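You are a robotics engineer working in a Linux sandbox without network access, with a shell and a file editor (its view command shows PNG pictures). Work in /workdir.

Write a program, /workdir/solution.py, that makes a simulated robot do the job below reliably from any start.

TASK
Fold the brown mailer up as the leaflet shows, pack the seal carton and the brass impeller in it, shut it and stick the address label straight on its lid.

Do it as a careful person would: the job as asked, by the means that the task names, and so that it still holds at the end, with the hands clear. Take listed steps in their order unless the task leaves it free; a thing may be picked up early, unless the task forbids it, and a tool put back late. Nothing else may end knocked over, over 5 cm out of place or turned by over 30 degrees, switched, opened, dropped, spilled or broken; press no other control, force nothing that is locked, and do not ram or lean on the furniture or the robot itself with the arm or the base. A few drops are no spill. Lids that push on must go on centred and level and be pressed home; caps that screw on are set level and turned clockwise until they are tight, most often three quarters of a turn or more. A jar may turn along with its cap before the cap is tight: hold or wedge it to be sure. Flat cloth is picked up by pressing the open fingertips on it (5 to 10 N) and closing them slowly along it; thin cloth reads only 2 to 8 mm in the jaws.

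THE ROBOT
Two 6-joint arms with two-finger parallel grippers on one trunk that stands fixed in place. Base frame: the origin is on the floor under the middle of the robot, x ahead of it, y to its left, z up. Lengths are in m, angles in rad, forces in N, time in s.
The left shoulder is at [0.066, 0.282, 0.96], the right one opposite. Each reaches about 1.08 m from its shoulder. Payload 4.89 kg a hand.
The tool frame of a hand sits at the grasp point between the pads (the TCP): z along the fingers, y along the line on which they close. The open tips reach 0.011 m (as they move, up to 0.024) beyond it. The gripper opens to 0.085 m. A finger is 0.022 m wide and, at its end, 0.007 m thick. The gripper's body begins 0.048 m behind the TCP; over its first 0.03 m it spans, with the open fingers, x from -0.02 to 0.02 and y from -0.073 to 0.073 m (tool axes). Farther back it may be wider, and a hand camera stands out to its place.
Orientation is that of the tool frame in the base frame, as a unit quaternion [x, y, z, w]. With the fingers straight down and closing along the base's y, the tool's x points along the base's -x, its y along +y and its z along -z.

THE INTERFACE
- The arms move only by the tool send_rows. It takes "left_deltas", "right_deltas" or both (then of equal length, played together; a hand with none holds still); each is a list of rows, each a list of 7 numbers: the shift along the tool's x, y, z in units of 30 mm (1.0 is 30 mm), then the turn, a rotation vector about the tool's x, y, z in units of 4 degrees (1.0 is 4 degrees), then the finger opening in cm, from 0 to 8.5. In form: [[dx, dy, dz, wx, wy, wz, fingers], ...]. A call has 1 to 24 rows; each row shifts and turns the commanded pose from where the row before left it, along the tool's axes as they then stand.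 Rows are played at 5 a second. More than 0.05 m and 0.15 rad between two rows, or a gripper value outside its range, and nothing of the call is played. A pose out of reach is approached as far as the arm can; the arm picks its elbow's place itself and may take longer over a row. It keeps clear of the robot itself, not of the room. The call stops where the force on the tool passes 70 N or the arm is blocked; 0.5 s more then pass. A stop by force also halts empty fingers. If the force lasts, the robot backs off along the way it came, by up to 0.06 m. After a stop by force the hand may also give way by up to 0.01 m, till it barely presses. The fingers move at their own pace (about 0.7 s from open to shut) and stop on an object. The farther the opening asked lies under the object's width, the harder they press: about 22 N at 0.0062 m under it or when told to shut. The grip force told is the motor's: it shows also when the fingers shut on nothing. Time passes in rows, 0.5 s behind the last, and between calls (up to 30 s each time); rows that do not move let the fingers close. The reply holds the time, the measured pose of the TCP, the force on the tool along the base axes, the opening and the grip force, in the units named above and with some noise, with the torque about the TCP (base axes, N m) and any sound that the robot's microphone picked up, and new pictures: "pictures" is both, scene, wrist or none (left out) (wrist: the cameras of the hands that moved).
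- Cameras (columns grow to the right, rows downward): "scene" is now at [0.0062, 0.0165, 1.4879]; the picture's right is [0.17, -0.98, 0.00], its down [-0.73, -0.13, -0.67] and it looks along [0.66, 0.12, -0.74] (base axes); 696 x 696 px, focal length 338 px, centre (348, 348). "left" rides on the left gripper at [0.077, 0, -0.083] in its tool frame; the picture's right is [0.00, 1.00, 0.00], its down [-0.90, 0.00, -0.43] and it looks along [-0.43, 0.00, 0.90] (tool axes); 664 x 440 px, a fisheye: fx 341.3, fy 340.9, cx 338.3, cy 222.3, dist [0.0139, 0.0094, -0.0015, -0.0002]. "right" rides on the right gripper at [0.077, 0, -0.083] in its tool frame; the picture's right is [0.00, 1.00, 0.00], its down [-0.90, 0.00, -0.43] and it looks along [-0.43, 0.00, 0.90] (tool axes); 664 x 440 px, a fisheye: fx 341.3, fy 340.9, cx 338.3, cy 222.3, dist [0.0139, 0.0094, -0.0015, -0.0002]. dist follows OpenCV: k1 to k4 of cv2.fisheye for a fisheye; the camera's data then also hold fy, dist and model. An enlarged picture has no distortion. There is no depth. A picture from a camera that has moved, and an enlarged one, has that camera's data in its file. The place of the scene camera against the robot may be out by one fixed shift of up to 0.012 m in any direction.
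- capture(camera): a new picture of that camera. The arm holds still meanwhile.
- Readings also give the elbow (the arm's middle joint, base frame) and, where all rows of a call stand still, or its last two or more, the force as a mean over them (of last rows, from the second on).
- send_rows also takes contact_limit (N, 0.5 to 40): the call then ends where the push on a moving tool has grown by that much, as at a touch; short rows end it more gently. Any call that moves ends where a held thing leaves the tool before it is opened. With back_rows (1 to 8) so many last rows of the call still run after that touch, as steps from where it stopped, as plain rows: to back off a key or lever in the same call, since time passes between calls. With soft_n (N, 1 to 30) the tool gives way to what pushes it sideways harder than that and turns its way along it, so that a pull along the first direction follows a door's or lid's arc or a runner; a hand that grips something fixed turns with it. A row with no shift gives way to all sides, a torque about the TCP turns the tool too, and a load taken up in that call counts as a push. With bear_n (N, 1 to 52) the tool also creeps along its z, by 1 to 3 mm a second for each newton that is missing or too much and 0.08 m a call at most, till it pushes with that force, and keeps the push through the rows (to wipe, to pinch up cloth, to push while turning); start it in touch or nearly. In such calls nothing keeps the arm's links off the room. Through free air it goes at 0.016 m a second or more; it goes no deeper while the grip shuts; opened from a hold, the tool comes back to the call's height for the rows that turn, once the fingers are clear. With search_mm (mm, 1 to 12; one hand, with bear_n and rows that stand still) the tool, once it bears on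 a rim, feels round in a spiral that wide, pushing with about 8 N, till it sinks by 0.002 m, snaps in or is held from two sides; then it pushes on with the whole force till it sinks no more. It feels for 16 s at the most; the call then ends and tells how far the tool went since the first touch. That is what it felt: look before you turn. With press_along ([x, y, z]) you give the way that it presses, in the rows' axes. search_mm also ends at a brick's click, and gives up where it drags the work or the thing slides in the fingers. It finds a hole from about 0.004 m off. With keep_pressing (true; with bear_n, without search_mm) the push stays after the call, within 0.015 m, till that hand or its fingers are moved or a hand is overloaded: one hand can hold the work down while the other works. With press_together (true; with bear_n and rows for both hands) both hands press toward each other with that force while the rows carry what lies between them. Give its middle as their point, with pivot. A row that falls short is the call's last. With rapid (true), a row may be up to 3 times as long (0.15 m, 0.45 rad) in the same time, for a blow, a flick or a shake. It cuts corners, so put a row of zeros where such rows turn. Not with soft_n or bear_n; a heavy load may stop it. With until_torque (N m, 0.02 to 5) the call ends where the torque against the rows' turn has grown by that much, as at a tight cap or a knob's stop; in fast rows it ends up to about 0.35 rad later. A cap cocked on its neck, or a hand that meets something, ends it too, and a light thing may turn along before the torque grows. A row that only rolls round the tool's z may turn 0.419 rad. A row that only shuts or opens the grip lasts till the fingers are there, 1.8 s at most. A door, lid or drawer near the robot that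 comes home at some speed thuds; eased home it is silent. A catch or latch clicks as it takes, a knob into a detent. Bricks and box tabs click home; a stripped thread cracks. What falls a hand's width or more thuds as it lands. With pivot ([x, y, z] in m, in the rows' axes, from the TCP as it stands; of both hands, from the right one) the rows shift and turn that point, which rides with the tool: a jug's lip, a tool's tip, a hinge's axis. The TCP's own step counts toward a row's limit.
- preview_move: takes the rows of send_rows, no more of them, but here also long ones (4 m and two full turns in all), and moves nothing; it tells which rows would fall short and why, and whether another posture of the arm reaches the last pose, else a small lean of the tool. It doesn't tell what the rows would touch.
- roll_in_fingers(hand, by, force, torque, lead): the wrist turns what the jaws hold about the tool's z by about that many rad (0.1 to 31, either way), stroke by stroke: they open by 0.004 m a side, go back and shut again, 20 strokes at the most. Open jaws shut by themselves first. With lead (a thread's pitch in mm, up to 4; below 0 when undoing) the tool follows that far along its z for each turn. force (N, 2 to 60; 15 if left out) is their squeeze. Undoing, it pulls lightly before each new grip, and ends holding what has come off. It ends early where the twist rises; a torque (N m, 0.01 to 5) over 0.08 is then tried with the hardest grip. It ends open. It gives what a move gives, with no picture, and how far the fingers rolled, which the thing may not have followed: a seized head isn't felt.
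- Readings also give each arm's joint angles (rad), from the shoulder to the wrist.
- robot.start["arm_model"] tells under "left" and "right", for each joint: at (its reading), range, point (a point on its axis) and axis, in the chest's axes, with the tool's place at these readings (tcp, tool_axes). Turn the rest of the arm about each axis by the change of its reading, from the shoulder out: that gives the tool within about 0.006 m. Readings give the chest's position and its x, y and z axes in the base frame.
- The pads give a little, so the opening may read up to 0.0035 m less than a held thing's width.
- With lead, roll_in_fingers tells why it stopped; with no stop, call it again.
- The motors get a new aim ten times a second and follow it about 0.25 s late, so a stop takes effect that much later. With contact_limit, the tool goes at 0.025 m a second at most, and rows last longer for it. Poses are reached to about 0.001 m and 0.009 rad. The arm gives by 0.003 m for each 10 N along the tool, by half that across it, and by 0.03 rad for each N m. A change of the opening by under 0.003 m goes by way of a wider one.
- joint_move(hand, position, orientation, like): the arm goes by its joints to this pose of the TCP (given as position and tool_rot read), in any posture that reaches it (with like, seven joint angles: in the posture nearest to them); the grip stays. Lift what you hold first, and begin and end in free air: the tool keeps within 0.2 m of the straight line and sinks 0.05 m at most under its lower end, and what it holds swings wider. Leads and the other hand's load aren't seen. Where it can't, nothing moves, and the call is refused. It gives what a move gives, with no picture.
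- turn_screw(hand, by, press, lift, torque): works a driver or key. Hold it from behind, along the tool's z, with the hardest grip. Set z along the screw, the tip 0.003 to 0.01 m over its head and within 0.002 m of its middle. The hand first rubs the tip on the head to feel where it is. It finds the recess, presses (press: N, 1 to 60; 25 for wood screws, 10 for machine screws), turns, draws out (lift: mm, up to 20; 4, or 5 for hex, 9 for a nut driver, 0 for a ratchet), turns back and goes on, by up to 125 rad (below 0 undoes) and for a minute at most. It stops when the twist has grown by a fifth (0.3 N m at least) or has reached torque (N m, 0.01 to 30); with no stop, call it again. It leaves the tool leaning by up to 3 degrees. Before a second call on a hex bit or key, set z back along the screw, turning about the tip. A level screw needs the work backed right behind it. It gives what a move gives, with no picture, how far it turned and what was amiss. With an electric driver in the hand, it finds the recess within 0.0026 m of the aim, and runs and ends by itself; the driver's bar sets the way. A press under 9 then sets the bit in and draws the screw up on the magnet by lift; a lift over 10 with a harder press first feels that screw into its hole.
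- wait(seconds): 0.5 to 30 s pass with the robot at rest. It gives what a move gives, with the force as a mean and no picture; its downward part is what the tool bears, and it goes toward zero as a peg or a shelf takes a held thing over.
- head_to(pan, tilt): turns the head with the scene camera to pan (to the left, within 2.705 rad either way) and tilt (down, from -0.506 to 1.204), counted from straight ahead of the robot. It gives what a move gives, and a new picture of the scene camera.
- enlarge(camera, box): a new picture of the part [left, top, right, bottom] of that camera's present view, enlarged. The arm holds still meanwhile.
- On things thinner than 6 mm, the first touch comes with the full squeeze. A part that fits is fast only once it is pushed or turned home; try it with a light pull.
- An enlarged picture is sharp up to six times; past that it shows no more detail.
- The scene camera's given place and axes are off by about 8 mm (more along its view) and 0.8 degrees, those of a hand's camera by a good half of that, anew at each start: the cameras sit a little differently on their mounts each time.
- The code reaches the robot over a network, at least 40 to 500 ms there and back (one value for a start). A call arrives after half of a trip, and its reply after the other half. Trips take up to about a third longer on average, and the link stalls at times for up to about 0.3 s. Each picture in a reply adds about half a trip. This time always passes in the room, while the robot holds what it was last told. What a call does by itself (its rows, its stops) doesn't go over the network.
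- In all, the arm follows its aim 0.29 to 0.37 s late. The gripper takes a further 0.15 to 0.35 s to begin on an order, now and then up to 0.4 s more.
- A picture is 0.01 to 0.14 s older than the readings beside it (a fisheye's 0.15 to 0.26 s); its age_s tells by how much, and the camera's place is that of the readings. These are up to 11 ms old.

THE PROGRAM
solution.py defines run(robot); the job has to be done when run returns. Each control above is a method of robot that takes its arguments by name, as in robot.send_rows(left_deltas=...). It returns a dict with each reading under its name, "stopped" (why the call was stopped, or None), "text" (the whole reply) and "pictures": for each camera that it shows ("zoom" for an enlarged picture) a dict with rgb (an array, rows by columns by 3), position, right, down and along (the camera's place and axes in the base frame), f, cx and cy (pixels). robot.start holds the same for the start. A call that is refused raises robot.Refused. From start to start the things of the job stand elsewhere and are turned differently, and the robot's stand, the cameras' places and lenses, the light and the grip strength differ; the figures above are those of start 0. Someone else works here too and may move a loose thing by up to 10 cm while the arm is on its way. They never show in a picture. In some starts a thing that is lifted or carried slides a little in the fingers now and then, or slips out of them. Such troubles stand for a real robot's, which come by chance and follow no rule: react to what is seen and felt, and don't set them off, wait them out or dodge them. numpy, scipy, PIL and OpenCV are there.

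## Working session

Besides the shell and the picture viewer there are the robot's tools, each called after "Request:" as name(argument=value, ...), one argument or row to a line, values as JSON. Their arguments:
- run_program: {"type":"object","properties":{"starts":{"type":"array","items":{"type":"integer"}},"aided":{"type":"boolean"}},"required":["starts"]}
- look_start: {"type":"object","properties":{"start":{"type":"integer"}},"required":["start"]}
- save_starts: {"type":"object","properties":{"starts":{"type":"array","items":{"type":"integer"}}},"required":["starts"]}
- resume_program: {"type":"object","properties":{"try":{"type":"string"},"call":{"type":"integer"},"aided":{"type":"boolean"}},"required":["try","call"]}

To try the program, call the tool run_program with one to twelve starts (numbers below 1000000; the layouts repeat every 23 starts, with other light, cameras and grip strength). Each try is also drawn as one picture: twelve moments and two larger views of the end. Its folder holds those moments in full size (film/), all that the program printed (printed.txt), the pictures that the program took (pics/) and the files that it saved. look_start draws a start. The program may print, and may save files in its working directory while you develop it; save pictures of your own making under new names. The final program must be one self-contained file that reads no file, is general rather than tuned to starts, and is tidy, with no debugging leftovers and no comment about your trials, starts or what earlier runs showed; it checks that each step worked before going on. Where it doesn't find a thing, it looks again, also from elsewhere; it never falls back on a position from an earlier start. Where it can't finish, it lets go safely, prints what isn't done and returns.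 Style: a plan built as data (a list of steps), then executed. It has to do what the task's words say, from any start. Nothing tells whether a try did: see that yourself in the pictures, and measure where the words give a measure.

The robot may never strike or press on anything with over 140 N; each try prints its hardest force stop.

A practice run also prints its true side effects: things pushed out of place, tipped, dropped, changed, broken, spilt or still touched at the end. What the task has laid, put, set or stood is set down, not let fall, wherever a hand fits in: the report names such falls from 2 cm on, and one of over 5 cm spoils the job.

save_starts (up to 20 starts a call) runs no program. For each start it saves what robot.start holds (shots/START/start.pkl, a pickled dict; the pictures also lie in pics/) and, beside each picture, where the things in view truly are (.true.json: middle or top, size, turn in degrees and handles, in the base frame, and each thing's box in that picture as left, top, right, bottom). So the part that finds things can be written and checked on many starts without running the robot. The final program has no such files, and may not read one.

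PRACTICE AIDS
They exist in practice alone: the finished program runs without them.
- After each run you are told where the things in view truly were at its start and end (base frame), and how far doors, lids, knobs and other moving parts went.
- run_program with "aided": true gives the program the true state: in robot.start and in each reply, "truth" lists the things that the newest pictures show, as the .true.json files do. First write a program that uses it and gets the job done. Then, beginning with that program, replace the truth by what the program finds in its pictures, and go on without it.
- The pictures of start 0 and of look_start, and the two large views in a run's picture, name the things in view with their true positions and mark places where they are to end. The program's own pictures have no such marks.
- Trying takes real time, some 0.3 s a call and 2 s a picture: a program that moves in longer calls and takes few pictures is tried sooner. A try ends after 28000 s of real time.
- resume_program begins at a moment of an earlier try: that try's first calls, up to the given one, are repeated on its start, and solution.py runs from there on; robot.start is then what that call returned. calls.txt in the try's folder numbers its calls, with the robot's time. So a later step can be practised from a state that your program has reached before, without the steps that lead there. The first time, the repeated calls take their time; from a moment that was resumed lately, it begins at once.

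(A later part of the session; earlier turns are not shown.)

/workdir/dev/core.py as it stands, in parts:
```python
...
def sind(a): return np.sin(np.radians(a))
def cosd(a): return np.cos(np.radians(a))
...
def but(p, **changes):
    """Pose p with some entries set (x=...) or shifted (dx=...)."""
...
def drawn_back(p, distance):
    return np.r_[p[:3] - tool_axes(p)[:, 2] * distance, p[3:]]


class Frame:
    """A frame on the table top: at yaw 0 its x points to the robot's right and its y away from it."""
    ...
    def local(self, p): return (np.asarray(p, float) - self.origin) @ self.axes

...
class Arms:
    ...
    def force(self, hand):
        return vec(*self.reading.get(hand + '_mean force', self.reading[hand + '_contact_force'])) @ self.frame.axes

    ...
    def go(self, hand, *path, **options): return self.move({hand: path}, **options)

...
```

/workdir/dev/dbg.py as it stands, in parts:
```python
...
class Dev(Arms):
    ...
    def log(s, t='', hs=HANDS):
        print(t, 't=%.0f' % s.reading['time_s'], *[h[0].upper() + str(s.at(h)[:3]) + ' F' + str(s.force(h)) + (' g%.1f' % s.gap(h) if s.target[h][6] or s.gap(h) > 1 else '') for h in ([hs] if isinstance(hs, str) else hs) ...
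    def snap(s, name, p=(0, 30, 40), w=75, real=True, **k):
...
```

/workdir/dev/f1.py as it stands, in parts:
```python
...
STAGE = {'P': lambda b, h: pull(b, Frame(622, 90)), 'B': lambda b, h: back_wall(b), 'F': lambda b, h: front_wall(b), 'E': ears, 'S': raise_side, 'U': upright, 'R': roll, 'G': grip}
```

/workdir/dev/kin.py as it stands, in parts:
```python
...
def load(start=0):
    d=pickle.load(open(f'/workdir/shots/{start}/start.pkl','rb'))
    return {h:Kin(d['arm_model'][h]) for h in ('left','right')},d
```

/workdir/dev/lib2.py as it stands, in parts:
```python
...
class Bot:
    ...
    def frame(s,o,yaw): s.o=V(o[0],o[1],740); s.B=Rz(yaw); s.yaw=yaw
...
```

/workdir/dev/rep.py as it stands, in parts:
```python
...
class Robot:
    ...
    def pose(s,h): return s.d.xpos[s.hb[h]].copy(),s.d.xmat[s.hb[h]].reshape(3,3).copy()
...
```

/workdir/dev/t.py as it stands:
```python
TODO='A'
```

```bash
cd /workdir; ls runs | tail -20; ls runs/033_start0; cat runs/033_start0/printed.txt | tail -30; python3 -c "
import json
d=json.load(open('shots/0/pics/000_scene.true.json'))
for t in d if isinstance(d,list) else d['things']: print(t)
"; find runs -name 'peek*'
```

```text
014_start0
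015_start0
016_start0
017_start0
018_start0
019_start0
020_start0
021_start0
022_start0
023_start0
024_start0
025_start0
026_start0
027_start0
028_start0
029_start0
030_start0
031_start0
032_start0
033_start0
calls.txt
film
film.png
pics
printed.txt
s01.png
s02.png
s03.png
s04.png
s05.png
s06.png
s07.png
solution.py
  c1 t354 #1 start @[-15.  53.   1.] -3/0 BW=91 FW=90 LLW=95 LWT=93 Lid=81 RFE=90 RIW=91 RLW=95 ROW=90 RWT=89 TF=56
  c6 t368 #2 ready @[ 245. -247.    1.] -22/0 Lid=52 RLW=94 TF=56
  c9 t372 #3 shut @[ 245. -247.    1.] -22/0 Lid=52 RLW=94 TF=56
shut t=372 L[ -0.7 -32.7  79.4] F[-0.3  1.2  9.4] g2.7 
up 12 t=373 L[ -0.2 -30.6  83.8] F[ 1.9  8.4 -4.2] 
up 28 t=374 L[ -2.  -28.3  93.8] F[  0.4   5.2 -15. ] g2.4 
  c12 t374 #4 up @[ 245. -247.    1.] -22/0 Lid=52 RLW=94 TF=56
up 48 t=376 L[ -0.5 -21.6 115.5] F[ -0.2   4.7 -15.8] g3.6 
up 75 t=377 L[ -0.6 -21.7 142. ] F[  0.8   1.5 -16.4] g3.9 
  c15 t377 #5 up @[ 245. -247.    1.] -22/0 Lid=52 RLW=94 TF=56
  !! stopped in row 5 (left hand): the held thing left the tool; the commanded pose is now the measured one
  c18 t382 #7 over @[24.  3.  1.] -5/0 LLW=95 Lid=52 RLW=94 TF=56
[{'name': 'address label', 'centre': [0.765, 0.312, 0.815], 'size': [0.095, 0.095, 0.0], 'yaw': -55.0, 'tilt': 0, 'foot_top_z': [0.814, 0.816]}]
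{'name': 'brown mailer', 'centre': [0.724, 0.101, 0.741], 'size': [0.186, 0.113, 0.003], 'yaw': -103.0, 'tilt': 0, 'foot_top_z': [0.74, 0.743], 'box': [326, 317, 397, 360]}
{'name': 'seal carton', 'centre': [0.834, -0.19, 0.749], 'size': [0.072, 0.048, 0.019], 'yaw': -50.0, 'tilt': 0, 'foot_top_z': [0.74, 0.759], 'box': [444, 313, 473, 334]}
{'name': 'brown mailer inside', 'top': [0.728, 0.1, 0.743], 'size': [0.142, 0.086], 'yaw': -103.0}
{'name': 'brass impeller', 'centre': [0.728, -0.191, 0.749], 'size': [0.052, 0.052, 0.018], 'yaw': 21.0, 'tilt': 0, 'foot_top_z': [0.74, 0.757], 'box': [450, 340, 469, 357]}
{'name': 'address label', 'centre': [0.857, 0.378, 0.815], 'size': [0.095, 0.095, 0.0], 'yaw': -76.0, 'tilt': 0, 'foot_top_z': [0.814, 0.816], 'box': [268, 272, 300, 292]}
{'name': 'brown mailer left front ear', 'centre': [0.666, 0.233, 0.741], 'handles': [[0.675, 0.251, 0.741]], 'moves': 'turns', 'axis': [0.97, -0.23, 0.0], 'pivot': [0.659, 0.209, 0.741], 'now': -0.0, 'shut_open': [90.0, 0.0], 'box': [305, 337, 326, 355]}
{'name': 'brown mailer left inner wall', 'centre': [0.769, 0.29, 0.741], 'handles': [[0.774, 0.313, 0.741]], 'moves': 'turns', 'axis': [0.97, -0.23, 0.0], 'pivot': [0.762, 0.26, 0.741], 'now': 0.0, 'shut_open': [90.0, 0.0], 'box': [289, 308, 321, 334]}
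{'name': 'brown mailer left wall top', 'centre': [0.761, 0.257, 0.741], 'moves': 'turns', 'axis': [0.97, -0.23, 0.0], 'pivot': [0.76, 0.253, 0.741], 'now': 0.0, 'shut_open': [90.0, 0.0], 'box': [306, 312, 323, 334]}
{'name': 'brown mailer left outer wall', 'centre': [0.753, 0.223, 0.741], 'moves': 'turns', 'axis': [0.97, -0.23, 0.0], 'pivot': [0.746, 0.192, 0.741], 'now': -0.0, 'shut_open': [90.0, 0.0], 'box': [307, 312, 341, 341]}
{'name': 'brown mailer front wall', 'centre': [0.639, 0.122, 0.741], 'moves': 'turns', 'axis': [0.23, 0.97, 0.0], 'pivot': [0.669, 0.114, 0.741], 'now': 0.0, 'shut_open': [90.0, 0.0], 'box': [317, 341, 383, 376]}
{'name': 'label feeder', 'centre': [0.891, 0.387, 0.777], 'size': [0.12, 0.118, 0.075], 'yaw': -76.0, 'tilt': 0, 'foot_top_z': [0.74, 0.815], 'box': [266, 265, 306, 303]}
{'name': 'brown mailer left back ear', 'centre': [0.835, 0.193, 0.741], 'handles': [[0.836, 0.213, 0.741]], 'moves': 'turns', 'axis': [0.97, -0.23, 0.0], 'pivot': [0.831, 0.168, 0.741], 'now': 0.0, 'shut_open': [90.0, 0.0], 'box': [329, 304, 350, 317]}
{'name': 'brown mailer right inner wall', 'centre': [0.679, -0.088, 0.741], 'handles': [[0.674, -0.11, 0.741]], 'moves': 'turns', 'axis': [-0.97, 0.23, 0.0], 'pivot': [0.687, -0.057, 0.741], 'now': 0.0, 'shut_open': [90.0, 0.0], 'box': [408, 342, 438, 373]}
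{'name': 'brown mailer right wall top', 'centre': [0.687, -0.054, 0.741], 'moves': 'turns', 'axis': [-0.97, 0.23, 0.0], 'pivot': [0.688, -0.051, 0.741], 'now': 0.0, 'shut_open': [90.0, 0.0], 'box': [406, 341, 418, 367]}
{'name': 'brown mailer right front ear', 'centre': [0.613, 0.009, 0.741], 'handles': [[0.613, -0.01, 0.741]], 'moves': 'turns', 'axis': [-0.97, 0.23, 0.0], 'pivot': [0.617, 0.034, 0.741], 'now': -0.0, 'shut_open': [90.0, 0.0], 'box': [376, 361, 400, 378]}
{'name': 'brown mailer right outer wall', 'centre': [0.695, -0.02, 0.741], 'moves': 'turns', 'axis': [-0.97, 0.23, 0.0], 'pivot': [0.703, 0.011, 0.741], 'now': -0.0, 'shut_open': [90.0, 0.0], 'box': [384, 334, 417, 368]}
runs/032_start0/peek0.png
runs/032_start0/peek1.png
```

```bash
cd /workdir; cat dev/rep.py; cat dev/loc.py dev/kin.py dev/vis.py dev/mont.py dev/lay.py
```

```text
"""My own rough model of the cell, for designing motions offline."""
import numpy as np, mujoco, cv2, sys
from scipy.spatial import ConvexHull
from kin import *
T=1.5
import os
MARGIN=' margin="0.005" gap="0.005"' if int(mujoco.__version__.split('.')[1])<9 else ' gap="0.005"'
def mir(P): return [(-x,y) for x,y in P]
def box(x0,x1,y0,y1): return [(x0,y0),(x1,y0),(x1,y1),(x0,y1)]
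EAR=[(89.9,59.3),(139,59.3),(141.7,62),(141.7,101),(119,115),(89.9,117)]
WING=[(81.8,121.5),(99,128),(118,143),(134.3,168),(134.3,204),(81.8,222)]
TUCK=[(-77,229),(77,229),(77,268),(72,279),(61,284),(-61,284),(-72,279),(-77,268)]
PAN={'floor':(None,box(-93.2,93.2,-56.5,56.5),None,None,0),
 'front wall':('floor',box(-89.9,89.9,-119.4,-56.5),(0,-56.5),(-1,0),180),
 'back wall':('floor',box(-89.9,89.9,56.5,119.4),(0,56.5),(1,0),180),
 'lid':('back wall',box(-81.8,81.8,119.4,229),(0,119.4),(1,0),164),
 'tuck flap':('lid',TUCK,(0,229),(1,0),154)}
for n,s in (('right',1),('left',-1)):
    f=(lambda P:P) if s>0 else mir
    PAN[n+' front ear']=('front wall',f([(x,-y) for x,y in EAR]),(s*89.9,-88),(0,-s),58)
    PAN[n+' back ear']=('back wall',f(EAR),(s*89.9,88),(0,-s),58)
    PAN[n+' lid wing']=('lid',f(WING),(s*81.8,172),(0,-s),100)
    PAN[n+' outer wall']=('floor',f(box(93.2,156.3,-57.8,57.8)),(s*93.2,0),(0,-s),113)
    PAN[n+' wall top']=(n+' outer wall',f(box(156.3,163.2,-54.5,54.5)),(s*156.3,0),(0,-s),109)
    PAN[n+' inner wall']=(n+' wall top',f([(163.2,-54),(223.3,-51),(223.3,51),(163.2,54)]),(s*163.2,0),(0,-s),108)
def build(o,yaw,edge,mu_pad,mu_tab,mu_card,items,limit):
    assets=[]
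    def mesh(name,V):
        assets.append(f'<mesh name="{name}" vertex="'+' '.join('%.5f'%v for v in np.ravel(V))+'"/>')
    def panel(n):
        par,P,piv,ax,L=PAN[n]; k=n.replace(' ','_')
        mesh(k,[(x/1e3,y/1e3,z/1e3) for x,y in P for z in (-T,T)])
        j='<freejoint name="floor"/>' if par is None else f'<joint name="{k}" pos="{piv[0]/1e3} {piv[1]/1e3} 0" axis="{ax[0]} {ax[1]} 0" range="-100 {limit}" stiffness="1" damping="{L*5e-5}" armature="{L*4e-7}" frictionloss="{L*1.2e-4}" solimpfriction="0.999 0.9999 0.001" solreffriction="0.004 1" solreflimit="0.004 1"/>'
        pos=f'pos="{o[0]} {o[1]} {0.7415}" euler="0 0 {yaw}"' if par is None else ''
        Q=np.array(P)/1e3; c=(Q.max(0)+Q.min(0))/2; z=(Q.max(0)-Q.min(0))/2
        shape=f'type="box" pos="{c[0]} {c[1]} 0" size="{z[0]} {z[1]} {T/1e3}"' if len(P)==4 and 'inner' not in n else f'type="mesh" mesh="{k}"'
        return f'<body name="{k}" {pos}>{j}<geom name="{k}" {shape} density="170" contype="2" conaffinity="7" friction="{mu_card}" rgba=".75 .6 .42 1"/>'+''.join(panel(c) for c in PAN if PAN[c][0]==n)+'</body>'
    blank=panel('floor')
    def prism(name,P,w): mesh(name,[(x/1e3,y/1e3,z/1e3) for y,z in P for x in (-w,w)]); return f'type="mesh" mesh="{name}"'
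    hands=acts=eqs=''
    for h in ('left','right'):
        G='contype="4" conaffinity="10" priority="2" mass="0.01"'+MARGIN
        D=G+' friction="0.5" rgba=".3 .3 .33 1"'
        fing=''
        for s in (1,-1):
            k=f'{h}{s}'; m=lambda P:[(s*y,z) for y,z in P]
            fing+=f'''<body pos="0 {s*0.0132} -0.078" gravcomp="1"><joint name="a{k}" axis="{s} 0 0" range="-2 47" armature="0.002" damping="0.15"/>
            <geom name="link{k}" {prism('l'+k,m([(-6,0),(0,-6),(6,-3),(42,41),(37,50),(31,46)]),19.5)} {D}/>
            <body pos="0 {s*0.037} 0.044" gravcomp="1"><joint name="b{k}" axis="{-s} 0 0" armature="0.002"/>
            <geom name="pad{k}" type="box" size="0.011 0.0035 0.01875" pos="0 {s*-0.0042} 0.0257" {G} friction="{mu_pad}" rgba=".6 .6 .65 1"/>
            <geom name="back{k}" {prism('f'+k,m([(-1,5),(5,5),(5,35),(2,38),(-1,38)]),7.5)} {D}/>
            <geom name="knuckle{k}" {prism('k'+k,m([(-6,-4),(-6,6),(5,6),(21,-1),(24,-7),(19,-13)]),13.5)} {D}/></body></body>
            <body pos="0 {s*0.0306} -0.084" gravcomp="1"><joint name="c{k}" axis="{s} 0 0" armature="0.002"/>
            <body pos="0 {s*0.0315} -0.0037" gravcomp="1"><joint name="d{k}" axis="{-s} 0 0" armature="0.002"/>
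            <geom name="coupler{k}" {prism('c'+k,m([(-6,0),(0,-6),(6,0),(12,47),(6,53),(0,47)]),17.5)} {D}/></body><inertial pos="0 0 0" mass="0.01" diaginertia="1e-5 1e-5 1e-5"/></body>'''
            E='solref="0.004 1" solimp="0.99 0.999 0.001"'
            eqs+=f'<joint joint1="b{k}" joint2="a{k}" {E}/><joint joint1="c{k}" joint2="a{k}" {E}/><joint joint1="d{k}" joint2="a{k}" polycoef="0 0.01 0 0 0" {E}/>'
        eqs+=f'<joint joint1="a{h}1" joint2="a{h}-1" {E}/>'
        hands+=f'''<body name="m{h}" mocap="true"><site name="m{h}"/></body><body name="{h}" gravcomp="1"><freejoint name="{h}"/><site name="{h}"/>
        <inertial pos="0 0 0" mass="3" diaginertia="0.03 0.03 0.03"/>
        <geom name="barrel{h}" type="cylinder" size="0.038 0.09" pos="0 0 -0.193" {D}/>
        <geom name="palm{h}" {prism('p'+h,[(-15,-48),(15,-48),(42,-85),(37,-104),(-37,-104),(-42,-85)],12)} {D}/>
        <geom name="sbox{h}" type="box" size="0.0125 0.022 0.019" pos="-0.0425 0 -0.103" {D}/>
        <geom name="cam{h}" type="box" size="0.013 0.013 0.013" pos="0.083 0 -0.101" euler="0 -25 0" {D}/>
        <geom name="stalk{h}" type="box" size="0.022 0.005 0.005" pos="0.054 0 -0.114" euler="0 -25 0" {D}/>{fing}</body>'''
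        acts+=f'<position name="g{h}" joint="a{h}1" kp="22" forcerange="-2.4 2.4"/>'
    its=''
    for n,(x,y,a) in items.items():
        g={'seal carton':'type="box" size="0.036 0.024 0.0095" mass="0.04" rgba=".9 .5 .1 1"','brass impeller':'type="cylinder" size="0.026 0.009" mass="0.12" rgba=".8 .7 .1 1"'}[n]
        its+=f'<body name="{n}" pos="{x} {y} 0.7496" euler="0 0 {a}"><freejoint/><geom name="{n}" {g} contype="2" conaffinity="7" friction="0.5"/></body>'
    return f'''<mujoco><option timestep="0.002" jacobian="sparse" tolerance="1e-7" iterations="30" integrator="implicitfast" cone="elliptic" impratio="50" noslip_iterations="0"><flag multiccd="enable"/></option>
    <default><geom solref="0.004 1" solimp="0.97 0.995 0.0005"/></default><asset>{''.join(assets)}</asset>
    <worldbody><geom name="top" type="box" size="0.3 0.6 0.015" pos="{edge+0.3} 0.05 0.725" contype="8" conaffinity="2" priority="1" friction="{mu_tab}" rgba=".3 .5 .42 1"/><geom name="table" type="plane" size="2 2 1" pos="0 0 0.74" contype="0" conaffinity="0" priority="1" friction="{mu_tab}"/>
    {blank}{its}{hands}</worldbody><equality>{eqs}</equality><actuator>{acts}</actuator></mujoco>'''
def gap2a(g): return np.arcsin(0.037/0.0575)-np.arcsin((0.037-(0.085-g)/2)/0.0575)
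def a2gap(a): return 0.085-2*(0.037-0.0575*np.sin(np.arcsin(0.037/0.0575)-a))
HS=('left','right')
class Refused(Exception): pass
class Robot:
    Refused=Refused
    def __init__(s,o=(0.7241,0.1012),yaw=-103.1,edge=0.6,seed=0,mu_pad=0.6,mu_tab=0.5,mu_card=0.45,items={},limit=179,back=(0.48,9),slop=0.0005,start=0):
        s.m=m=mujoco.MjModel.from_xml_string(build(o,yaw,edge,mu_pad,mu_tab,mu_card,items,limit)); s.d=d=mujoco.MjData(m)
        s.rng=np.random.default_rng(seed); s.K,st=load(start); s.items=items; s.back=back; s.slop=slop
        s.names=[n for n in PAN if n!='floor']; J=[m.joint(n.replace(' ','_')) for n in s.names]
        s.qa=np.array([j.qposadr[0] for j in J]); s.ji=np.array([j.id for j in J]); s.L=np.array([PAN[n][4] for n in s.names])/180
        s.mx=np.zeros(len(J)); s.rest=np.zeros(len(J)); s.latched={}
        s.cmd={};s.aim={};s.g={};s.gq={};s.keep={};s.F={};s.M={};s.hist={};s.play={};s.Ff={}
        for h in HS:
            p,R=s.K[h].tcp.copy(),s.K[h].R0.copy(); s.cmd[h]=[p,R]; s.aim[h]=[p.copy(),R.copy()]; s.g[h]=0.085; s.gq[h]=0.085; s.play[h]=p.copy()
            a=m.joint(h).qposadr[0]; d.qpos[a:a+3]=p; d.qpos[a+3:a+7]=np.roll(Rot.from_matrix(R).as_quat(),1); s.F[h]=np.zeros(3); s.M[h]=np.zeros(3); s.Ff[h]=np.zeros(3)
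            s.hist[h]=[(p.copy(),R.copy())]*10
        s.hb={h:m.body(h).id for h in HS}; s.hv={h:m.joint(h).dofadr[0] for h in HS}
        for h in HS: m.dof_damping[s.hv[h]:s.hv[h]+3]=300; m.dof_damping[s.hv[h]+3:s.hv[h]+6]=1.8
        mujoco.mj_forward(m,d); s.tick(0.1); s.calls=0; s.peak=0; s.warned=set(); s.frames=[]; s.film=None; s.touch={}
        s.start=s.reply(None); s.start['arm_model']=st['arm_model']; s.start['pictures']={}
    def creases(s):
        m,d=s.m,s.d; q=np.degrees(d.qpos[s.qa]); s.mx=np.maximum(s.mx,np.abs(q))
        s.cr=getattr(s,'cr',0*q); s.cr=s.cr+(1-s.cr)*(np.abs(q)>np.maximum(20,0.93*s.mx))*0.01/5
        sb=np.maximum(12,np.minimum(s.mx,(s.back[0]-0.08*s.cr)*s.mx+s.back[1]))
        My=np.interp(s.mx,[0,45,100],[0.23,0.23,0.16])*s.L*(1-0.15*s.cr)
        s.rest=np.clip(s.rest,q-sb,q+sb); m.jnt_stiffness[s.ji]=My/np.radians(sb); m.qpos_spring[s.qa]=np.radians(s.rest)
        fl=m.body('floor').id; Rf=d.xmat[fl].reshape(3,3); d.qfrc_applied[:]=0
        for n,sg in (('right',1),('left',-1)):
            b=m.body(n+'_inner_wall').id; p=d.xpos[b]+d.xmat[b].reshape(3,3)@[sg*0.2245,0,0]; l=Rf.T@(p-d.xpos[fl])
            if n not in s.latched and abs(sg*l[0]-0.0863)<0.0015 and l[2]<0.0045:
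                s.latched[n]=d.time; s.sound='click'
                for k in (' outer wall',' wall top',' inner wall'):
                    i=s.names.index(n+k); m.jnt_range[s.ji[i]]=np.radians([89,90.5])
    def pose(s,h): return s.d.xpos[s.hb[h]].copy(),s.d.xmat[s.hb[h]].reshape(3,3).copy()
    def tick(s,dur=0.02):
        m,d=s.m,s.d
        for _ in range(int(round(dur/0.02))):
            for h in HS:
                s.hist[h]=s.hist[h][1:]+[(s.cmd[h][0].copy(),s.cmd[h][1].copy())]; p,R=s.hist[h][2]
                s.play[h]=np.clip(s.play[h],p-s.slop,p+s.slop)
                s.aim[h][0]=s.aim[h][0]+0.18*(s.play[h]-s.aim[h][0]); D=s.aim[h][1].T@R; s.aim[h][1]=s.aim[h][1]@rv(0.09*np.array([D[2,1]-D[1,2],D[0,2]-D[2,0],D[1,0]-D[0,1]]))
                tg=s.g[h] if s.g[h]>0 else -0.007
                s.gq[h]+=np.clip(tg-s.gq[h],-0.0024,0.0024); d.ctrl[m.actuator('g'+h).id]=gap2a(s.gq[h])
            for _ in range(2):
                s.creases()
                for h in HS:
                    p,R=s.pose(h); f=R@((R.T@(s.aim[h][0]-p))*[5000,5000,3300]); D=s.aim[h][1]@R.T; t=33*0.5*np.array([D[2,1]-D[1,2],D[0,2]-D[2,0],D[1,0]-D[0,1]])
                    d.xfrc_applied[s.hb[h]]=np.r_[f,t]; v=d.qvel[s.hv[h]:s.hv[h]+3]
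                    s.F[h]=-(f-300*v); s.M[h]=-t
                mujoco.mj_step(m,d,5)
            for h in HS: s.Ff[h]+=0.35*(s.F[h]-s.Ff[h])
            if getattr(s,'touch',None) is not None:
                k=(m.geom_contype[d.contact.geom]==4).any(1)
                for (g1,g2),dist in zip(d.contact.geom[k],d.contact.dist[k]):
                    if m.geom_contype[g1]!=4: g1,g2=g2,g1
                    a,b=m.geom(g1).name,m.geom(g2).name
                    a=a.replace('left','L').replace('right','R').replace('-1','').replace('1','').replace('back','pad')+'>'+(''.join(w[0] for w in b.split('_')).upper() if '_' in b else b)
                    s.touch[a]=min(s.touch.get(a,9),max(0,dist*1000))
    def angles(s): return dict(zip(s.names,np.degrees(s.d.qpos[s.qa])))
    def truth(s):
        d,m=s.d,s.m; out=[]
        for n,b in [('brown mailer','floor')]+[(n,n) for n in s.items]:
            i=m.body(b).id; R=d.xmat[i].reshape(3,3)
            out.append(dict(name=n,centre=list(d.xpos[i]),yaw=np.degrees(np.arctan2(R[1,0],R[0,0])),tilt=round(np.degrees(np.arccos(min(1,R[2,2]))))))
        return out+[dict(name='brown mailer '+n,now=a) for n,a in s.angles().items()]
    def reply(s,stop,text=''):
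        r={'stopped':stop,'time_s':s.d.time,'truth':s.truth(),'pictures':{},'text':text+'time_s'}
        if getattr(s,'sound',None): r['sound']=s.sound; r['text']+='\nheard: '+s.sound; s.sound=None
        for h in HS:
            p,R=s.pose(h); r[h+'_position']=list(p); r[h+'_tool_rot']=list(Rot.from_matrix(R).as_quat())
            r[h+'_contact_force']=list(s.Ff[h]+s.rng.normal(0,0.55,3)); r[h+'_mean force']=list(s.Ff[h]+s.rng.normal(0,0.15,3)); r[h+'_moment']=list(s.M[h])
            r[h+'_finger_gap']=max(0,a2gap(s.d.joint(f'a{h}1').qpos[0])); r[h+'_joint angles']=list(np.insert(s.K[h].q,2,0))
        return r
    def check(s):
        for h in HS:
            k=s.K[h]; k.q,e=k.ik(*s.cmd[h])
            if e>0.001 and (s.calls,h) not in s.warned: s.warned.add((s.calls,h)); print('  REACH',h,s.cmd[h][0].round(3),k.q.round(2),'%.3f'%e)
        C={h:s.K[h].caps(s.K[h].q) for h in HS}
        c=min(segd(a,b,c,d)-r-q+0.015*(i>4 or j>4) for i,(a,b,r) in enumerate(C['left']) for j,(c,d,q) in enumerate(C['right']))
        if c<0.03 and (s.calls,'c') not in s.warned: s.warned.add((s.calls,'c')); print('  ARMS CLOSE %.3f'%c)
        for h in HS:
            lo=min(min(a[2],b[2])-r if max(a[0],b[0])>0.50 else 1 for a,b,r in C[h][:4])
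            if lo<0.80 and (s.calls,'t') not in s.warned: s.warned.add((s.calls,'t')); print('  ARM LOW',h,'%.3f'%lo)
    def send_rows(s,left_deltas=None,right_deltas=None,contact_limit=None,bear_n=None,press_along=None,keep_pressing=False,pictures=None,press_together=False):
        rows={h:np.array(r,float) for h,r in zip(HS,(left_deltas,right_deltas)) if r is not None}; s.calls+=1
        for r in rows.values():
            assert 1<=len(r)<=24 and np.linalg.norm(r[:,:3],axis=1).max()*0.03<=0.0501 and r[:,6].min()>=0 and r[:,6].max()<=8.5
            assert all(np.linalg.norm(x[3:6])*np.radians(4)<=(0.419 if not np.any(x[:5]) else 0.1501) for x in r)
        for h in rows: s.keep.pop(h,None)
        s.tick(0.12); F0={h:s.Ff[h].copy() for h in HS}; stop=None
        for i in range(len(next(iter(rows.values())))):
            n=10
            if contact_limit: n=max(10,int(max(np.linalg.norm(r[i,:3])*0.03 for r in rows.values())/0.025/0.02))
            if all(not np.any(r[i,:6]) for r in rows.values()): n=max(n,int(max(abs(r[i,6]/100-s.g[h]) for h,r in rows.items())/0.0024+10*any(abs(r[i,6]/100-s.g[h])>1e-4 for h,r in rows.items())))
            dp={h:s.cmd[h][1]@r[i,:3]*0.03/n for h,r in rows.items()}
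            for j in range(n):
                for h,r in rows.items():
                    s.g[h]=r[i,6]/100; s.cmd[h][0]=s.cmd[h][0]+dp[h]; s.cmd[h][1]=s.cmd[h][1]@rv(np.radians(4)*r[i,3:6]/n)
                    if bear_n:
                        u=s.cmd[h][1]@(np.array(press_along) if press_along else [0,0,1.]); miss=bear_n+s.Ff[h]@u
                        s.cmd[h][0]=s.cmd[h][0]+u*np.clip(miss*0.0009,-0.016,0.016)*0.02
                s.tick()
                for h in HS:
                    s.peak=max(s.peak,np.linalg.norm(s.Ff[h]))
                    if np.linalg.norm(s.Ff[h])>70: stop=f'stopped ({h} hand): the force on the tool passed its limit'
                    if contact_limit and h in rows and np.any(dp[h]) and -(s.Ff[h]-F0[h])@dp[h]/np.linalg.norm(dp[h])>contact_limit: stop=f'stopped ({h} hand): the force on the tool changed by as much as was asked'
                if stop: break
            s.check()
            if stop: break
        if stop:
            for h in HS:
                if h not in s.keep or 'limit' in stop: s.cmd[h][0]=s.pose(h)[0]+0; s.hist[h]=[(s.cmd[h][0].copy(),s.cmd[h][1].copy())]*10; s.aim[h][0]=s.cmd[h][0].copy()
        s.tick(0.5); r=None
        if bear_n:
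            for h in rows:
                if keep_pressing: s.keep[h]=1
                else:
                    u=s.cmd[h][1]@(np.array(press_along) if press_along else [0,0,1.]); r=s.reply(stop); s.cmd[h][0]=s.cmd[h][0]-u*((s.cmd[h][0]-s.pose(h)[0])@u)*0.7
        r=r or s.reply(stop); s.tick(0.12); return r
    def wait(s,seconds): s.tick(seconds); return s.reply(None)
    def __getstate__(s): return dict(s.__dict__)
    def polys(s):
        m,d=s.m,s.d
        if not hasattr(s,'faces'):
            s.faces=[]
                z=m.geom_size[g]; t=m.geom_type[g]
                if t==0: continue
                if t==7: i=m.geom_dataid[g]; V=m.mesh_vert[m.mesh_vertadr[i]:m.mesh_vertadr[i]+m.mesh_vertnum[i]].astype(float)
                elif t==6: V=np.array([(a,b,c) for a in (-1,1) for b in (-1,1) for c in (-1,1)])*z
                else: V=np.array([(z[0]*np.cos(a),z[0]*np.sin(a),c*z[1]) for a in np.arange(14)*np.pi/7 for c in (-1,1)])
                for e in np.unique(ConvexHull(V).equations.round(4),axis=0):
                    P=V[np.abs(V@e[:3]+e[3])<1.5e-4]
                    if len(P)>2: s.faces.append((g,P,e[:3]))
        for g,P,n in s.faces:
            R=d.geom_xmat[g].reshape(3,3); yield P@R.T+d.geom_xpos[g],R@n,m.geom_rgba[g]
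    def draw(s,c,az=180,el=35,S=440,width=0.44):
        a,e=np.radians([az,el]); v=np.array([np.cos(a)*np.cos(e),np.sin(a)*np.cos(e),np.sin(e)]); r=np.array([-np.sin(a),np.cos(a),0]); u=np.cross(v,r); k=S/width
        im=np.full((S,S,3),235,np.uint8); Z=np.full((S,S),-9.); yy,xx=np.mgrid[:S,:S]
        for P,n,col in s.polys():
            if n@v<0.01: continue
            Q=P-c; uv=cv2.convexHull(np.c_[S/2+k*Q@r,S/2-k*Q@u].round().astype(np.int32))
            x,y,w,h=cv2.boundingRect(uv); x0,y0,x1,y1=max(x,0),max(y,0),min(x+w,S),min(y+h,S)
            if x0>=x1 or y0>=y1: continue
            M=np.zeros((y1-y0,x1-x0),np.uint8); cv2.fillConvexPoly(M,uv-[x0,y0],1); cv2.polylines(M,[uv-[x0,y0]],True,2)
            z=np.clip((Q[0]@n-(xx[y0:y1,x0:x1]-S/2)/k*(r@n)+(yy[y0:y1,x0:x1]-S/2)/k*(u@n))/(n@v),(Q@v).min(),(Q@v).max())
            ok=(M>0)&(z>Z[y0:y1,x0:x1]); Z[y0:y1,x0:x1][ok]=z[ok]; cc=255*col[2::-1]*(0.7+0.3*n@[-0.5,0.3,0.8])
            im[y0:y1,x0:x1][ok&(M==1)]=cc; im[y0:y1,x0:x1][ok&(M==2)]=cc*0.5
        return im
    def shot(s,name,c,**k):
        im=s.draw(np.array(c),**k); cv2.putText(im,name,(4,18),0,0.6,(0,0,200),2); s.frames.append(im)
    def save(s,f='/tmp/a.png',cols=4,pick=None):
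        ims=[s.frames[i] for i in pick if i<len(s.frames)] if pick else list(s.frames); cols=min(cols,len(ims))
        while len(ims)%cols: ims.append(np.zeros_like(ims[0]))
        cv2.imwrite(f,np.vstack([np.hstack(ims[i:i+cols]) for i in range(0,len(ims),cols)]))
import sys,pickle,os; sys.path.insert(0,'/workdir/dev')
import rep
src=''.join(open('/workdir/dev/'+f).read() for f in ['core.py','dbg.py']+sys.argv[1].split('+'))
ns={}; exec(compile(src,'x','exec'),ns)
a=sys.argv[2] if len(sys.argv)>2 else ''
if a.startswith('@'):
    r=pickle.load(open('/tmp/%s.pkl'%a[1:],'rb')); r.frames=[]; m=r.start['arm_model']; r.start=r.reply(None); r.start['arm_model']=m; r.peak=0
else: r=rep.Robot(**eval('dict(%s)'%a))
ns['ARG']=os.environ.get('A','')
try: ns['run'](r)
finally:
    print('peak %.0f N, %d calls, %.0f s'%(r.peak,r.calls,r.d.time))
    if r.frames: r.save(pick=eval(sys.argv[3]) if len(sys.argv)>3 and sys.argv[3] else None)
    if os.environ.get('SAVE'): r.frames=[]; pickle.dump(r,open('/tmp/%s.pkl'%os.environ['SAVE'],'wb'))
import numpy as np, pickle
from scipy.spatial.transform import Rotation as Rot
def rv(v):
    t=np.linalg.norm(v)
    if t<1e-12: return np.eye(3)
    k=np.array(v)/t; K=np.array([[0,-k[2],k[1]],[k[2],0,-k[0]],[-k[1],k[0],0]])
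    return np.eye(3)+np.sin(t)*K+(1-np.cos(t))*K@K
def logr(R): return Rot.from_matrix(R).as_rotvec()
class Kin:
    def __init__(s,m,chest=(0,0,0.96)):
        I=[0,1,3,4,5,6]
        s.at=np.array(m['at'])[I]; s.rng=np.array(m['range'])[I]; s.pt=np.array(m['point'])[I]+chest
        s.ax=np.array(m['axis'])[I]; s.ax/=np.linalg.norm(s.ax,axis=1)[:,None]
        s.tcp=np.array(m['tcp'])+chest; s.R0=Rot.from_matrix(np.array(m['tool_axes']).T).as_matrix(); s.q=s.at.copy()
    def fk(s,q):
        R=np.eye(3); t=np.zeros(3); P=[];A=[]
        for i in range(6):
            P.append(R@s.pt[i]+t); A.append(R@s.ax[i])
            Ri=rv(s.ax[i]*(q[i]-s.at[i])); t=t+R@(s.pt[i]-Ri@s.pt[i]); R=R@Ri
        return R@s.tcp+t,R@s.R0,np.array(P),np.array(A)
    def ik(s,p,R,q=None,it=40):
        q=(s.q if q is None else q).copy()
        for _ in range(it):
            pp,RR,P,A=s.fk(q); e=np.r_[p-pp,0.3*logr(R@RR.T)]
            if np.linalg.norm(e)<2e-5: break
            J=np.r_[np.cross(A,pp-P).T,0.3*A.T]
            dq=J.T@np.linalg.solve(J@J.T+1e-4*np.eye(6),e); dq*=min(1,0.3/max(1e-9,np.abs(dq).max()))
            q=np.clip(q+dq,s.rng[:,0],s.rng[:,1])
        return q,np.linalg.norm(e)
    def caps(s,q):
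        "capsules of forearm, wrists and the tool's barrel"
        p,R,P,A=s.fk(q); z=R[:,2]; W=P[5]-z*0.1
        n=P[4]-P[3]; n/=np.linalg.norm(n); a=W-P[4]; a/=np.linalg.norm(a); cam=p+R@[0.083,0,-0.101]
        return [(P[2],P[3],0.04),(P[3]-n*0.02,P[3]+n*0.12,0.04),(P[4]-a*0.01,P[4]+a*0.11,0.04),(W-z*0.02,W+z*0.06,0.04),(W,p-z*0.125,0.04),(p-z*0.103,cam,0.018),(p-z*0.064-R[:,1]*0.052,p-z*0.064+R[:,1]*0.052,0.02)]
def segd(a,b,c,d):
    t=np.linspace(0,1,15)[:,None]; X=a+t*(b-a); v=d-c; u=np.clip((X-c)@v/(v@v),0,1)[:,None]
    return np.linalg.norm(X-c-u*v,axis=1).min()
def load(start=0):
    d=pickle.load(open(f'/workdir/shots/{start}/start.pkl','rb'))
    return {h:Kin(d['arm_model'][h]) for h in ('left','right')},d
import numpy as np, cv2
def project(c,P):
    d=np.asarray(P,float)-np.array(c['position'])
    x,y,z=d@np.array(c['right']),d@np.array(c['down']),d@np.array(c['along'])
    if c.get('dist') is not None:
        r=np.hypot(x,y)+1e-12; t=np.arctan2(r,z); k=c['dist']; t2=t*t
        td=t*(1+t2*(k[0]+t2*(k[1]+t2*(k[2]+t2*k[3]))))
        return np.stack([c['cx']+c['f']*td*x/r,c['cy']+c['fy']*td*y/r],-1)
    return np.stack([c['cx']+c['f']*x/z,c['cy']+c['f']*y/z],-1)
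def rect(c,o,ex,ey,xr,yr,res):
    xs=np.arange(xr[0],xr[1],res); ys=np.arange(yr[1],yr[0],-res)
    P=np.array(o)+xs[None,:,None]*np.array(ex)+ys[:,None,None]*np.array(ey)
    uv=project(c,P).astype(np.float32)-0.5
    return cv2.remap(c['rgb'],uv[...,0],uv[...,1],cv2.INTER_CUBIC)
import sys,glob,cv2,numpy as np
d=sorted(glob.glob('/workdir/runs/*'))[-1] if sys.argv[1]=='-' else glob.glob('/workdir/runs/'+sys.argv[1]+'*')[0]
fs=sorted(glob.glob(d+'/s[0-9]*.png'))
if len(sys.argv)>2 and sys.argv[2]!='all': fs=[d+'/s%02d.png'%int(i) for i in sys.argv[2].split(',')]
n=len(fs); cols=min(n,2 if n==4 else 3 if n<=9 else 4); S=int(sys.argv[3]) if len(sys.argv)>3 else min(696,1400//cols)
ims=[cv2.resize(cv2.imread(f),(S,S),interpolation=cv2.INTER_AREA) for f in fs]
while len(ims)%cols: ims.append(np.zeros_like(ims[0]))
cv2.imwrite('/tmp/a.png',np.vstack([np.hstack(ims[i:i+cols]) for i in range(0,len(ims),cols)])); print(d,n)
import json,glob,sys,numpy as np,cv2,pickle
sys.path.insert(0,'/workdir/dev')
from rep import PAN
from vis import *
def things(s):
    out={}
    for f in glob.glob(f'/workdir/shots/{s}/pics/000_*.true.json'):
        for t in json.load(open(f))['things']: out[t['name']]=t
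    return out
def R2(a): a=np.radians(a); return np.array([[np.cos(a),-np.sin(a)],[np.sin(a),np.cos(a)]])
if __name__=='__main__':
    ims=[]
    for s in range(20):
        d=pickle.load(open(f'/workdir/shots/{s}/start.pkl','rb')); c=d['pictures']['scene']
        im=rect(c,(0,0,0.74),(0,-1,0),(1,0,0),(-0.6,0.48),(0.45,1.25),0.003)[:,:,::-1].copy()
        px=lambda P:np.c_[(0.6-P[:,1])/0.003,(1.25-P[:,0])/0.003].round().astype(np.int32)
        T=things(s); m=T['brown mailer']
        for n in PAN: cv2.polylines(im,[px(np.array(PAN[n][1])/1e3@R2(m['yaw']).T+m['centre'][:2])],True,(0,255,255),1)
        for n in ('seal carton','brass impeller','label feeder','address label'):
            if n not in T: continue
            t=T[n]; P=np.array([(-1,-1),(1,-1),(1,1),(-1,1)])*np.array(t['size'][:2])/2
            cv2.polylines(im,[px(P@R2(t['yaw']).T+t['centre'][:2])],True,(255,0,255),1)
        cv2.putText(im,str(s),(3,18),0,0.7,(0,0,255),2); ims.append(im)
        print(s,*[(n[:8],T[n]['centre'][:2],T[n]['yaw']) for n in ('brown mailer','seal carton','brass impeller','label feeder') if n in T])
    cv2.imwrite('/tmp/a.png',np.vstack([np.hstack(ims[i:i+4]) for i in range(0,20,4)]))
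```

```bash
cd /workdir; python3 -c "
import cv2,numpy as np
a=cv2.imread('runs/032_start0/peek0.png');b=cv2.imread('runs/032_start0/peek1.png')
cv2.imwrite('/tmp/b.png',cv2.resize(np.vstack([a,b]),None,fx=1.4,fy=1.4))"; python3 dev/mont.py 033 2,3,4,5 640; ls /tmp/*.pkl
```

```text
/workdir/runs/033_start0 4
/tmp/a.pkl
/tmp/s1.pkl
/tmp/s2.pkl
/tmp/s3.pkl
/tmp/s4.pkl
/tmp/s5.pkl
/tmp/s6.pkl
```

View /tmp/b.png

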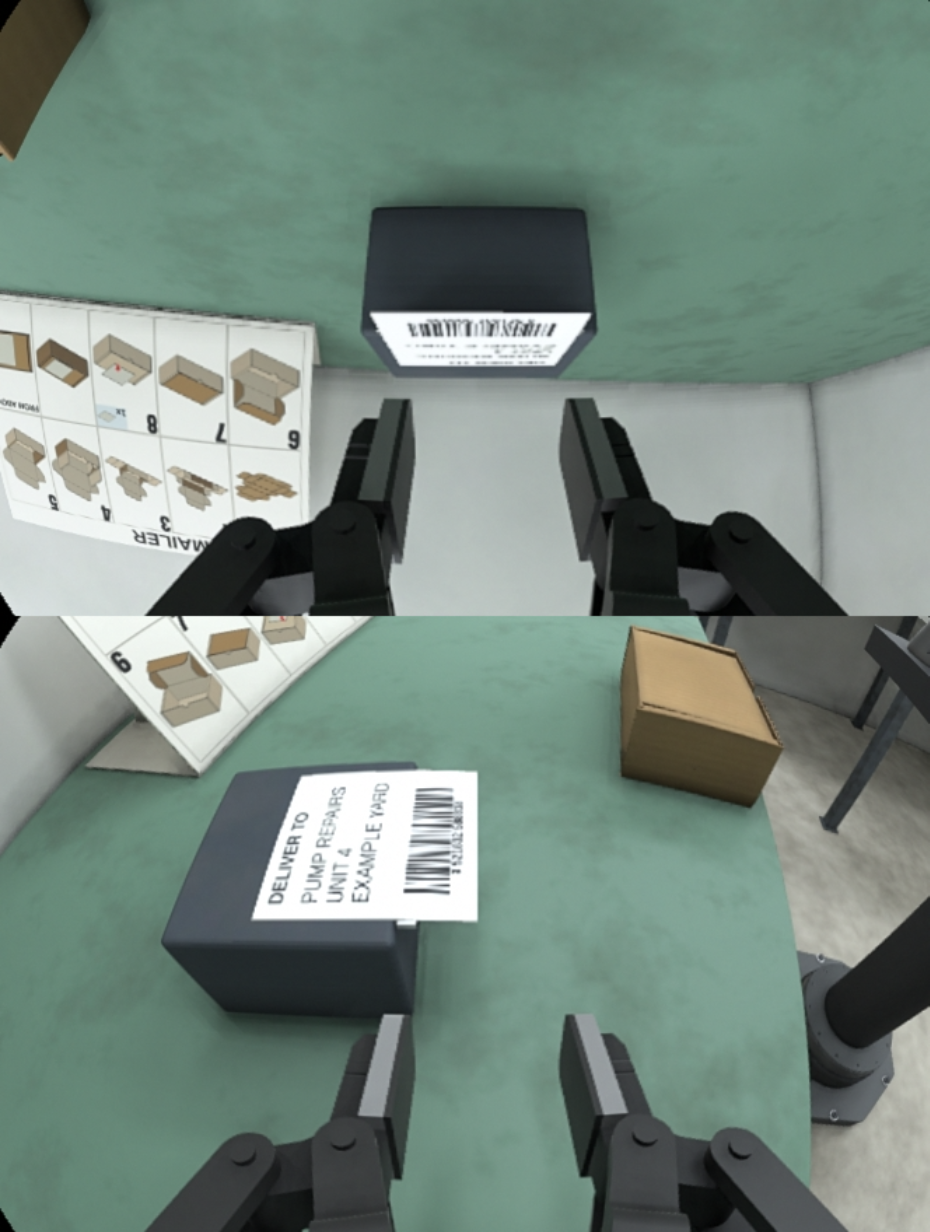

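View /tmp/a.png

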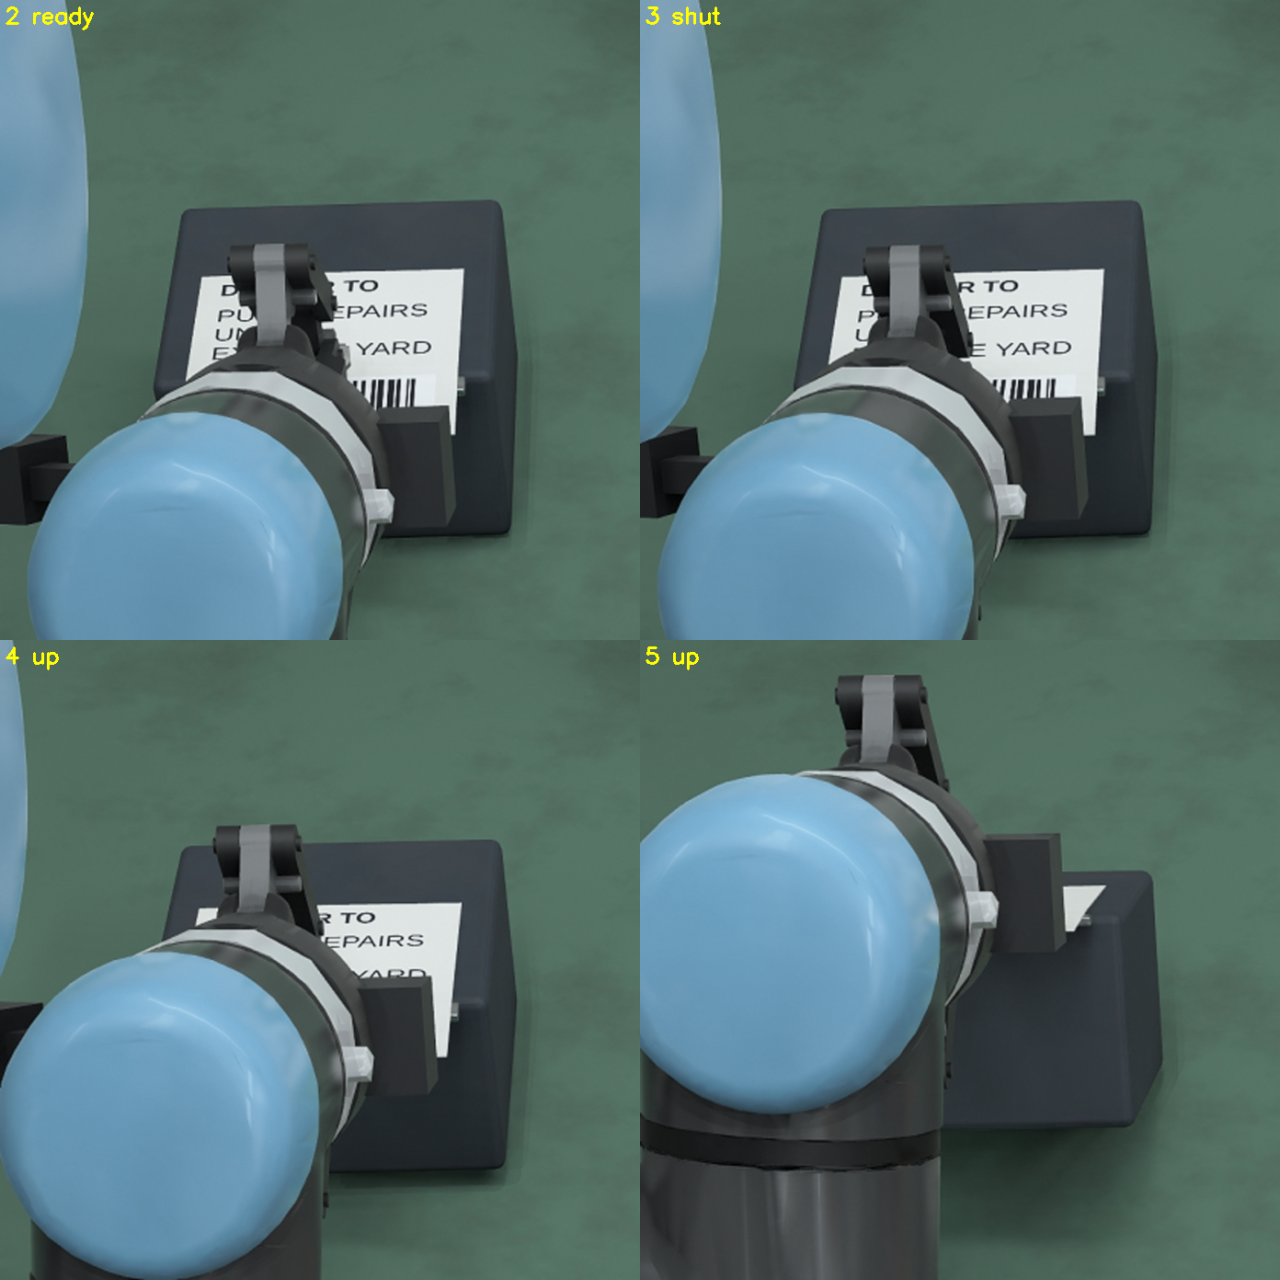

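```bash
cd /workdir/dev; cat > f3.py <<'EOF'

def wrist_view(b, name, hand='left'):
    b.n += 1
    if b.local: return
    im = b.robot.enlarge(camera=hand, box=[178, 110, 498, 430])['pictures']['zoom']['rgb'][:, :, ::-1].copy(); cv2.putText(im, '%d %s' % (b.n, name), (5, 25), 0, 0.8, (0, 255, 255), 2); cv2.imwrite('s%02d.png' % b.n, im)

def lab(b):
    if b.local: return ''
    return [(t['name'][:7], b.frame.local(1000 * np.array(t['centre'])).round(), t['yaw'], t['tilt'], t['foot_top_z']) for t in b.robot.capture(camera='scene')['truth'] if 'label' in t['name']]

def label(b, hand):
    hand = 'left'; box = b.frame; b.frame = Frame(857, 378, -76 + 90)
    def g(pitch, gap, out=9): return pose(0, -24 - out * cosd(pitch), 75 + out * sind(pitch), az=LAZ, ly=pitch - 90, gap=gap)
    v = dict(p=(0, 0, 80), w=35)
    b.go(hand, but(drawn_back(g(20, 34), 70), dz=30), drawn_back(g(20, 34), 40)); b.go(hand, g(20, 34), step=15, still=1); wrist_view(b, 'ready')
    b.go(hand, g(20, 8), still=1); b.go(hand, g(20, 0), still=4); wrist_view(b, 'shut'); b.log('shut', hand)
    for d in (3, 6, 10, 15, 22, 30, 45, 60, 80, 100):
        b.go(hand, but(g(20, 0), dy=-d), step=4, still=2); b.log('out %d' % d, hand)
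        if d in (10, 30, 60, 100): wrist_view(b, 'out'); print(lab(b))
        if np.linalg.norm(b.force(hand)) > 8: break
    else:
        b.snap('drawn', **v); return
    print(lab(b)); wrist_view(b, 'stuck')
    b.go(hand, g(20, 0), step=4, still=2); b.log('back', hand)
    for p in (45, 70, 90):
        b.go(hand, g(p, 0), still=2); b.log('pitch %d' % p, hand)
    wrist_view(b, 'up')
    for d in (3, 6, 10, 15, 24, 36, 48, 60):
        b.go(hand, but(g(90, 0), dy=d * 0.9, dz=d), step=4, still=2); b.log('peel %d' % d, hand)
        if d in (10, 36, 60): wrist_view(b, 'peel'); print(lab(b))
        if np.linalg.norm(b.force(hand)) > 12: break
    b.snap('end', **v)
STAGE['A'] = label; LAZ = -180
EOF
A=A python3 loc.py f1.py+f2.py+f3.py+t.py "" 2>&1 | tail -30
```

```text
  ARM LOW left 0.774
  ARM LOW left 0.765
  ARM LOW left 0.766
shut t=8 L[ -0.4 -32.4  77.5] F[-0.1 -0.1 -0. ] 
  ARM LOW left 0.766
out 3 t=9 L[ -0.7 -35.3  77.5] F[ 0.  -0.2  0.1] 
  ARM LOW left 0.766
out 6 t=11 L[ -0.7 -38.3  77.5] F[0.2 0.2 0.3] 
  ARM LOW left 0.766
out 10 t=12 L[ -0.7 -42.3  77.5] F[-0.1 -0.2  0.1] 

  ARM LOW left 0.766
out 15 t=14 L[ -0.7 -47.3  77.5] F[0. 0. 0.] 
  ARM LOW left 0.766
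out 22 t=15 L[ -0.7 -54.3  77.5] F[-0.  -0.2 -0.1] 
  ARM LOW left 0.766
out 30 t=17 L[ -0.7 -62.3  77.5] F[-0.2  0.2  0.2] 

  ARM LOW left 0.766
out 45 t=19 L[ -0.7 -77.3  77.5] F[ 0.1 -0.   0.2] 
  ARM LOW left 0.766
out 60 t=21 L[ -0.7 -92.3  77.5] F[-0.2 -0.3 -0. ] 

  ARM LOW left 0.766
out 80 t=23 L[  -0.7 -112.3   77.5] F[-0.1  0.   0.1] 
  ARM LOW left 0.766
out 100 t=25 L[  -0.7 -132.3   77.5] F[ 0.1 -0.   0.1] 

  c14 t25 #8 drawn @[ 236. -196.    1.] -27/0 BW=0 FW=0 LBE=0 LFE=0 LIW=-0 LOW=0 LWT=0 RBE=0 RFE=0 RIW=-0 ROW=0 RWT=0
peak 3 N, 14 calls, 25 s
```

```bash
cd /workdir/dev; sed -i 's/g(20,/g(32,/g; s/for p in (45, 70, 90)/for p in (50, 70, 90)/' f3.py; A=A python3 loc.py f1.py+f2.py+f3.py+t.py "" 2>&1 | grep -E "LOW|REACH" | sort | uniq -c; cd ..; cat dev/core.py dev/dbg.py dev/f1.py dev/f2.py dev/f3.py dev/t.py > solution.py
```

```text
      1   c14 t25 #8 drawn @[ 236. -196.    1.] -27/0 BW=0 FW=0 LBE=0 LFE=0 LIW=-0 LOW=0 LWT=0 RBE=0 RFE=0 RIW=-0 ROW=0 RWT=0
```

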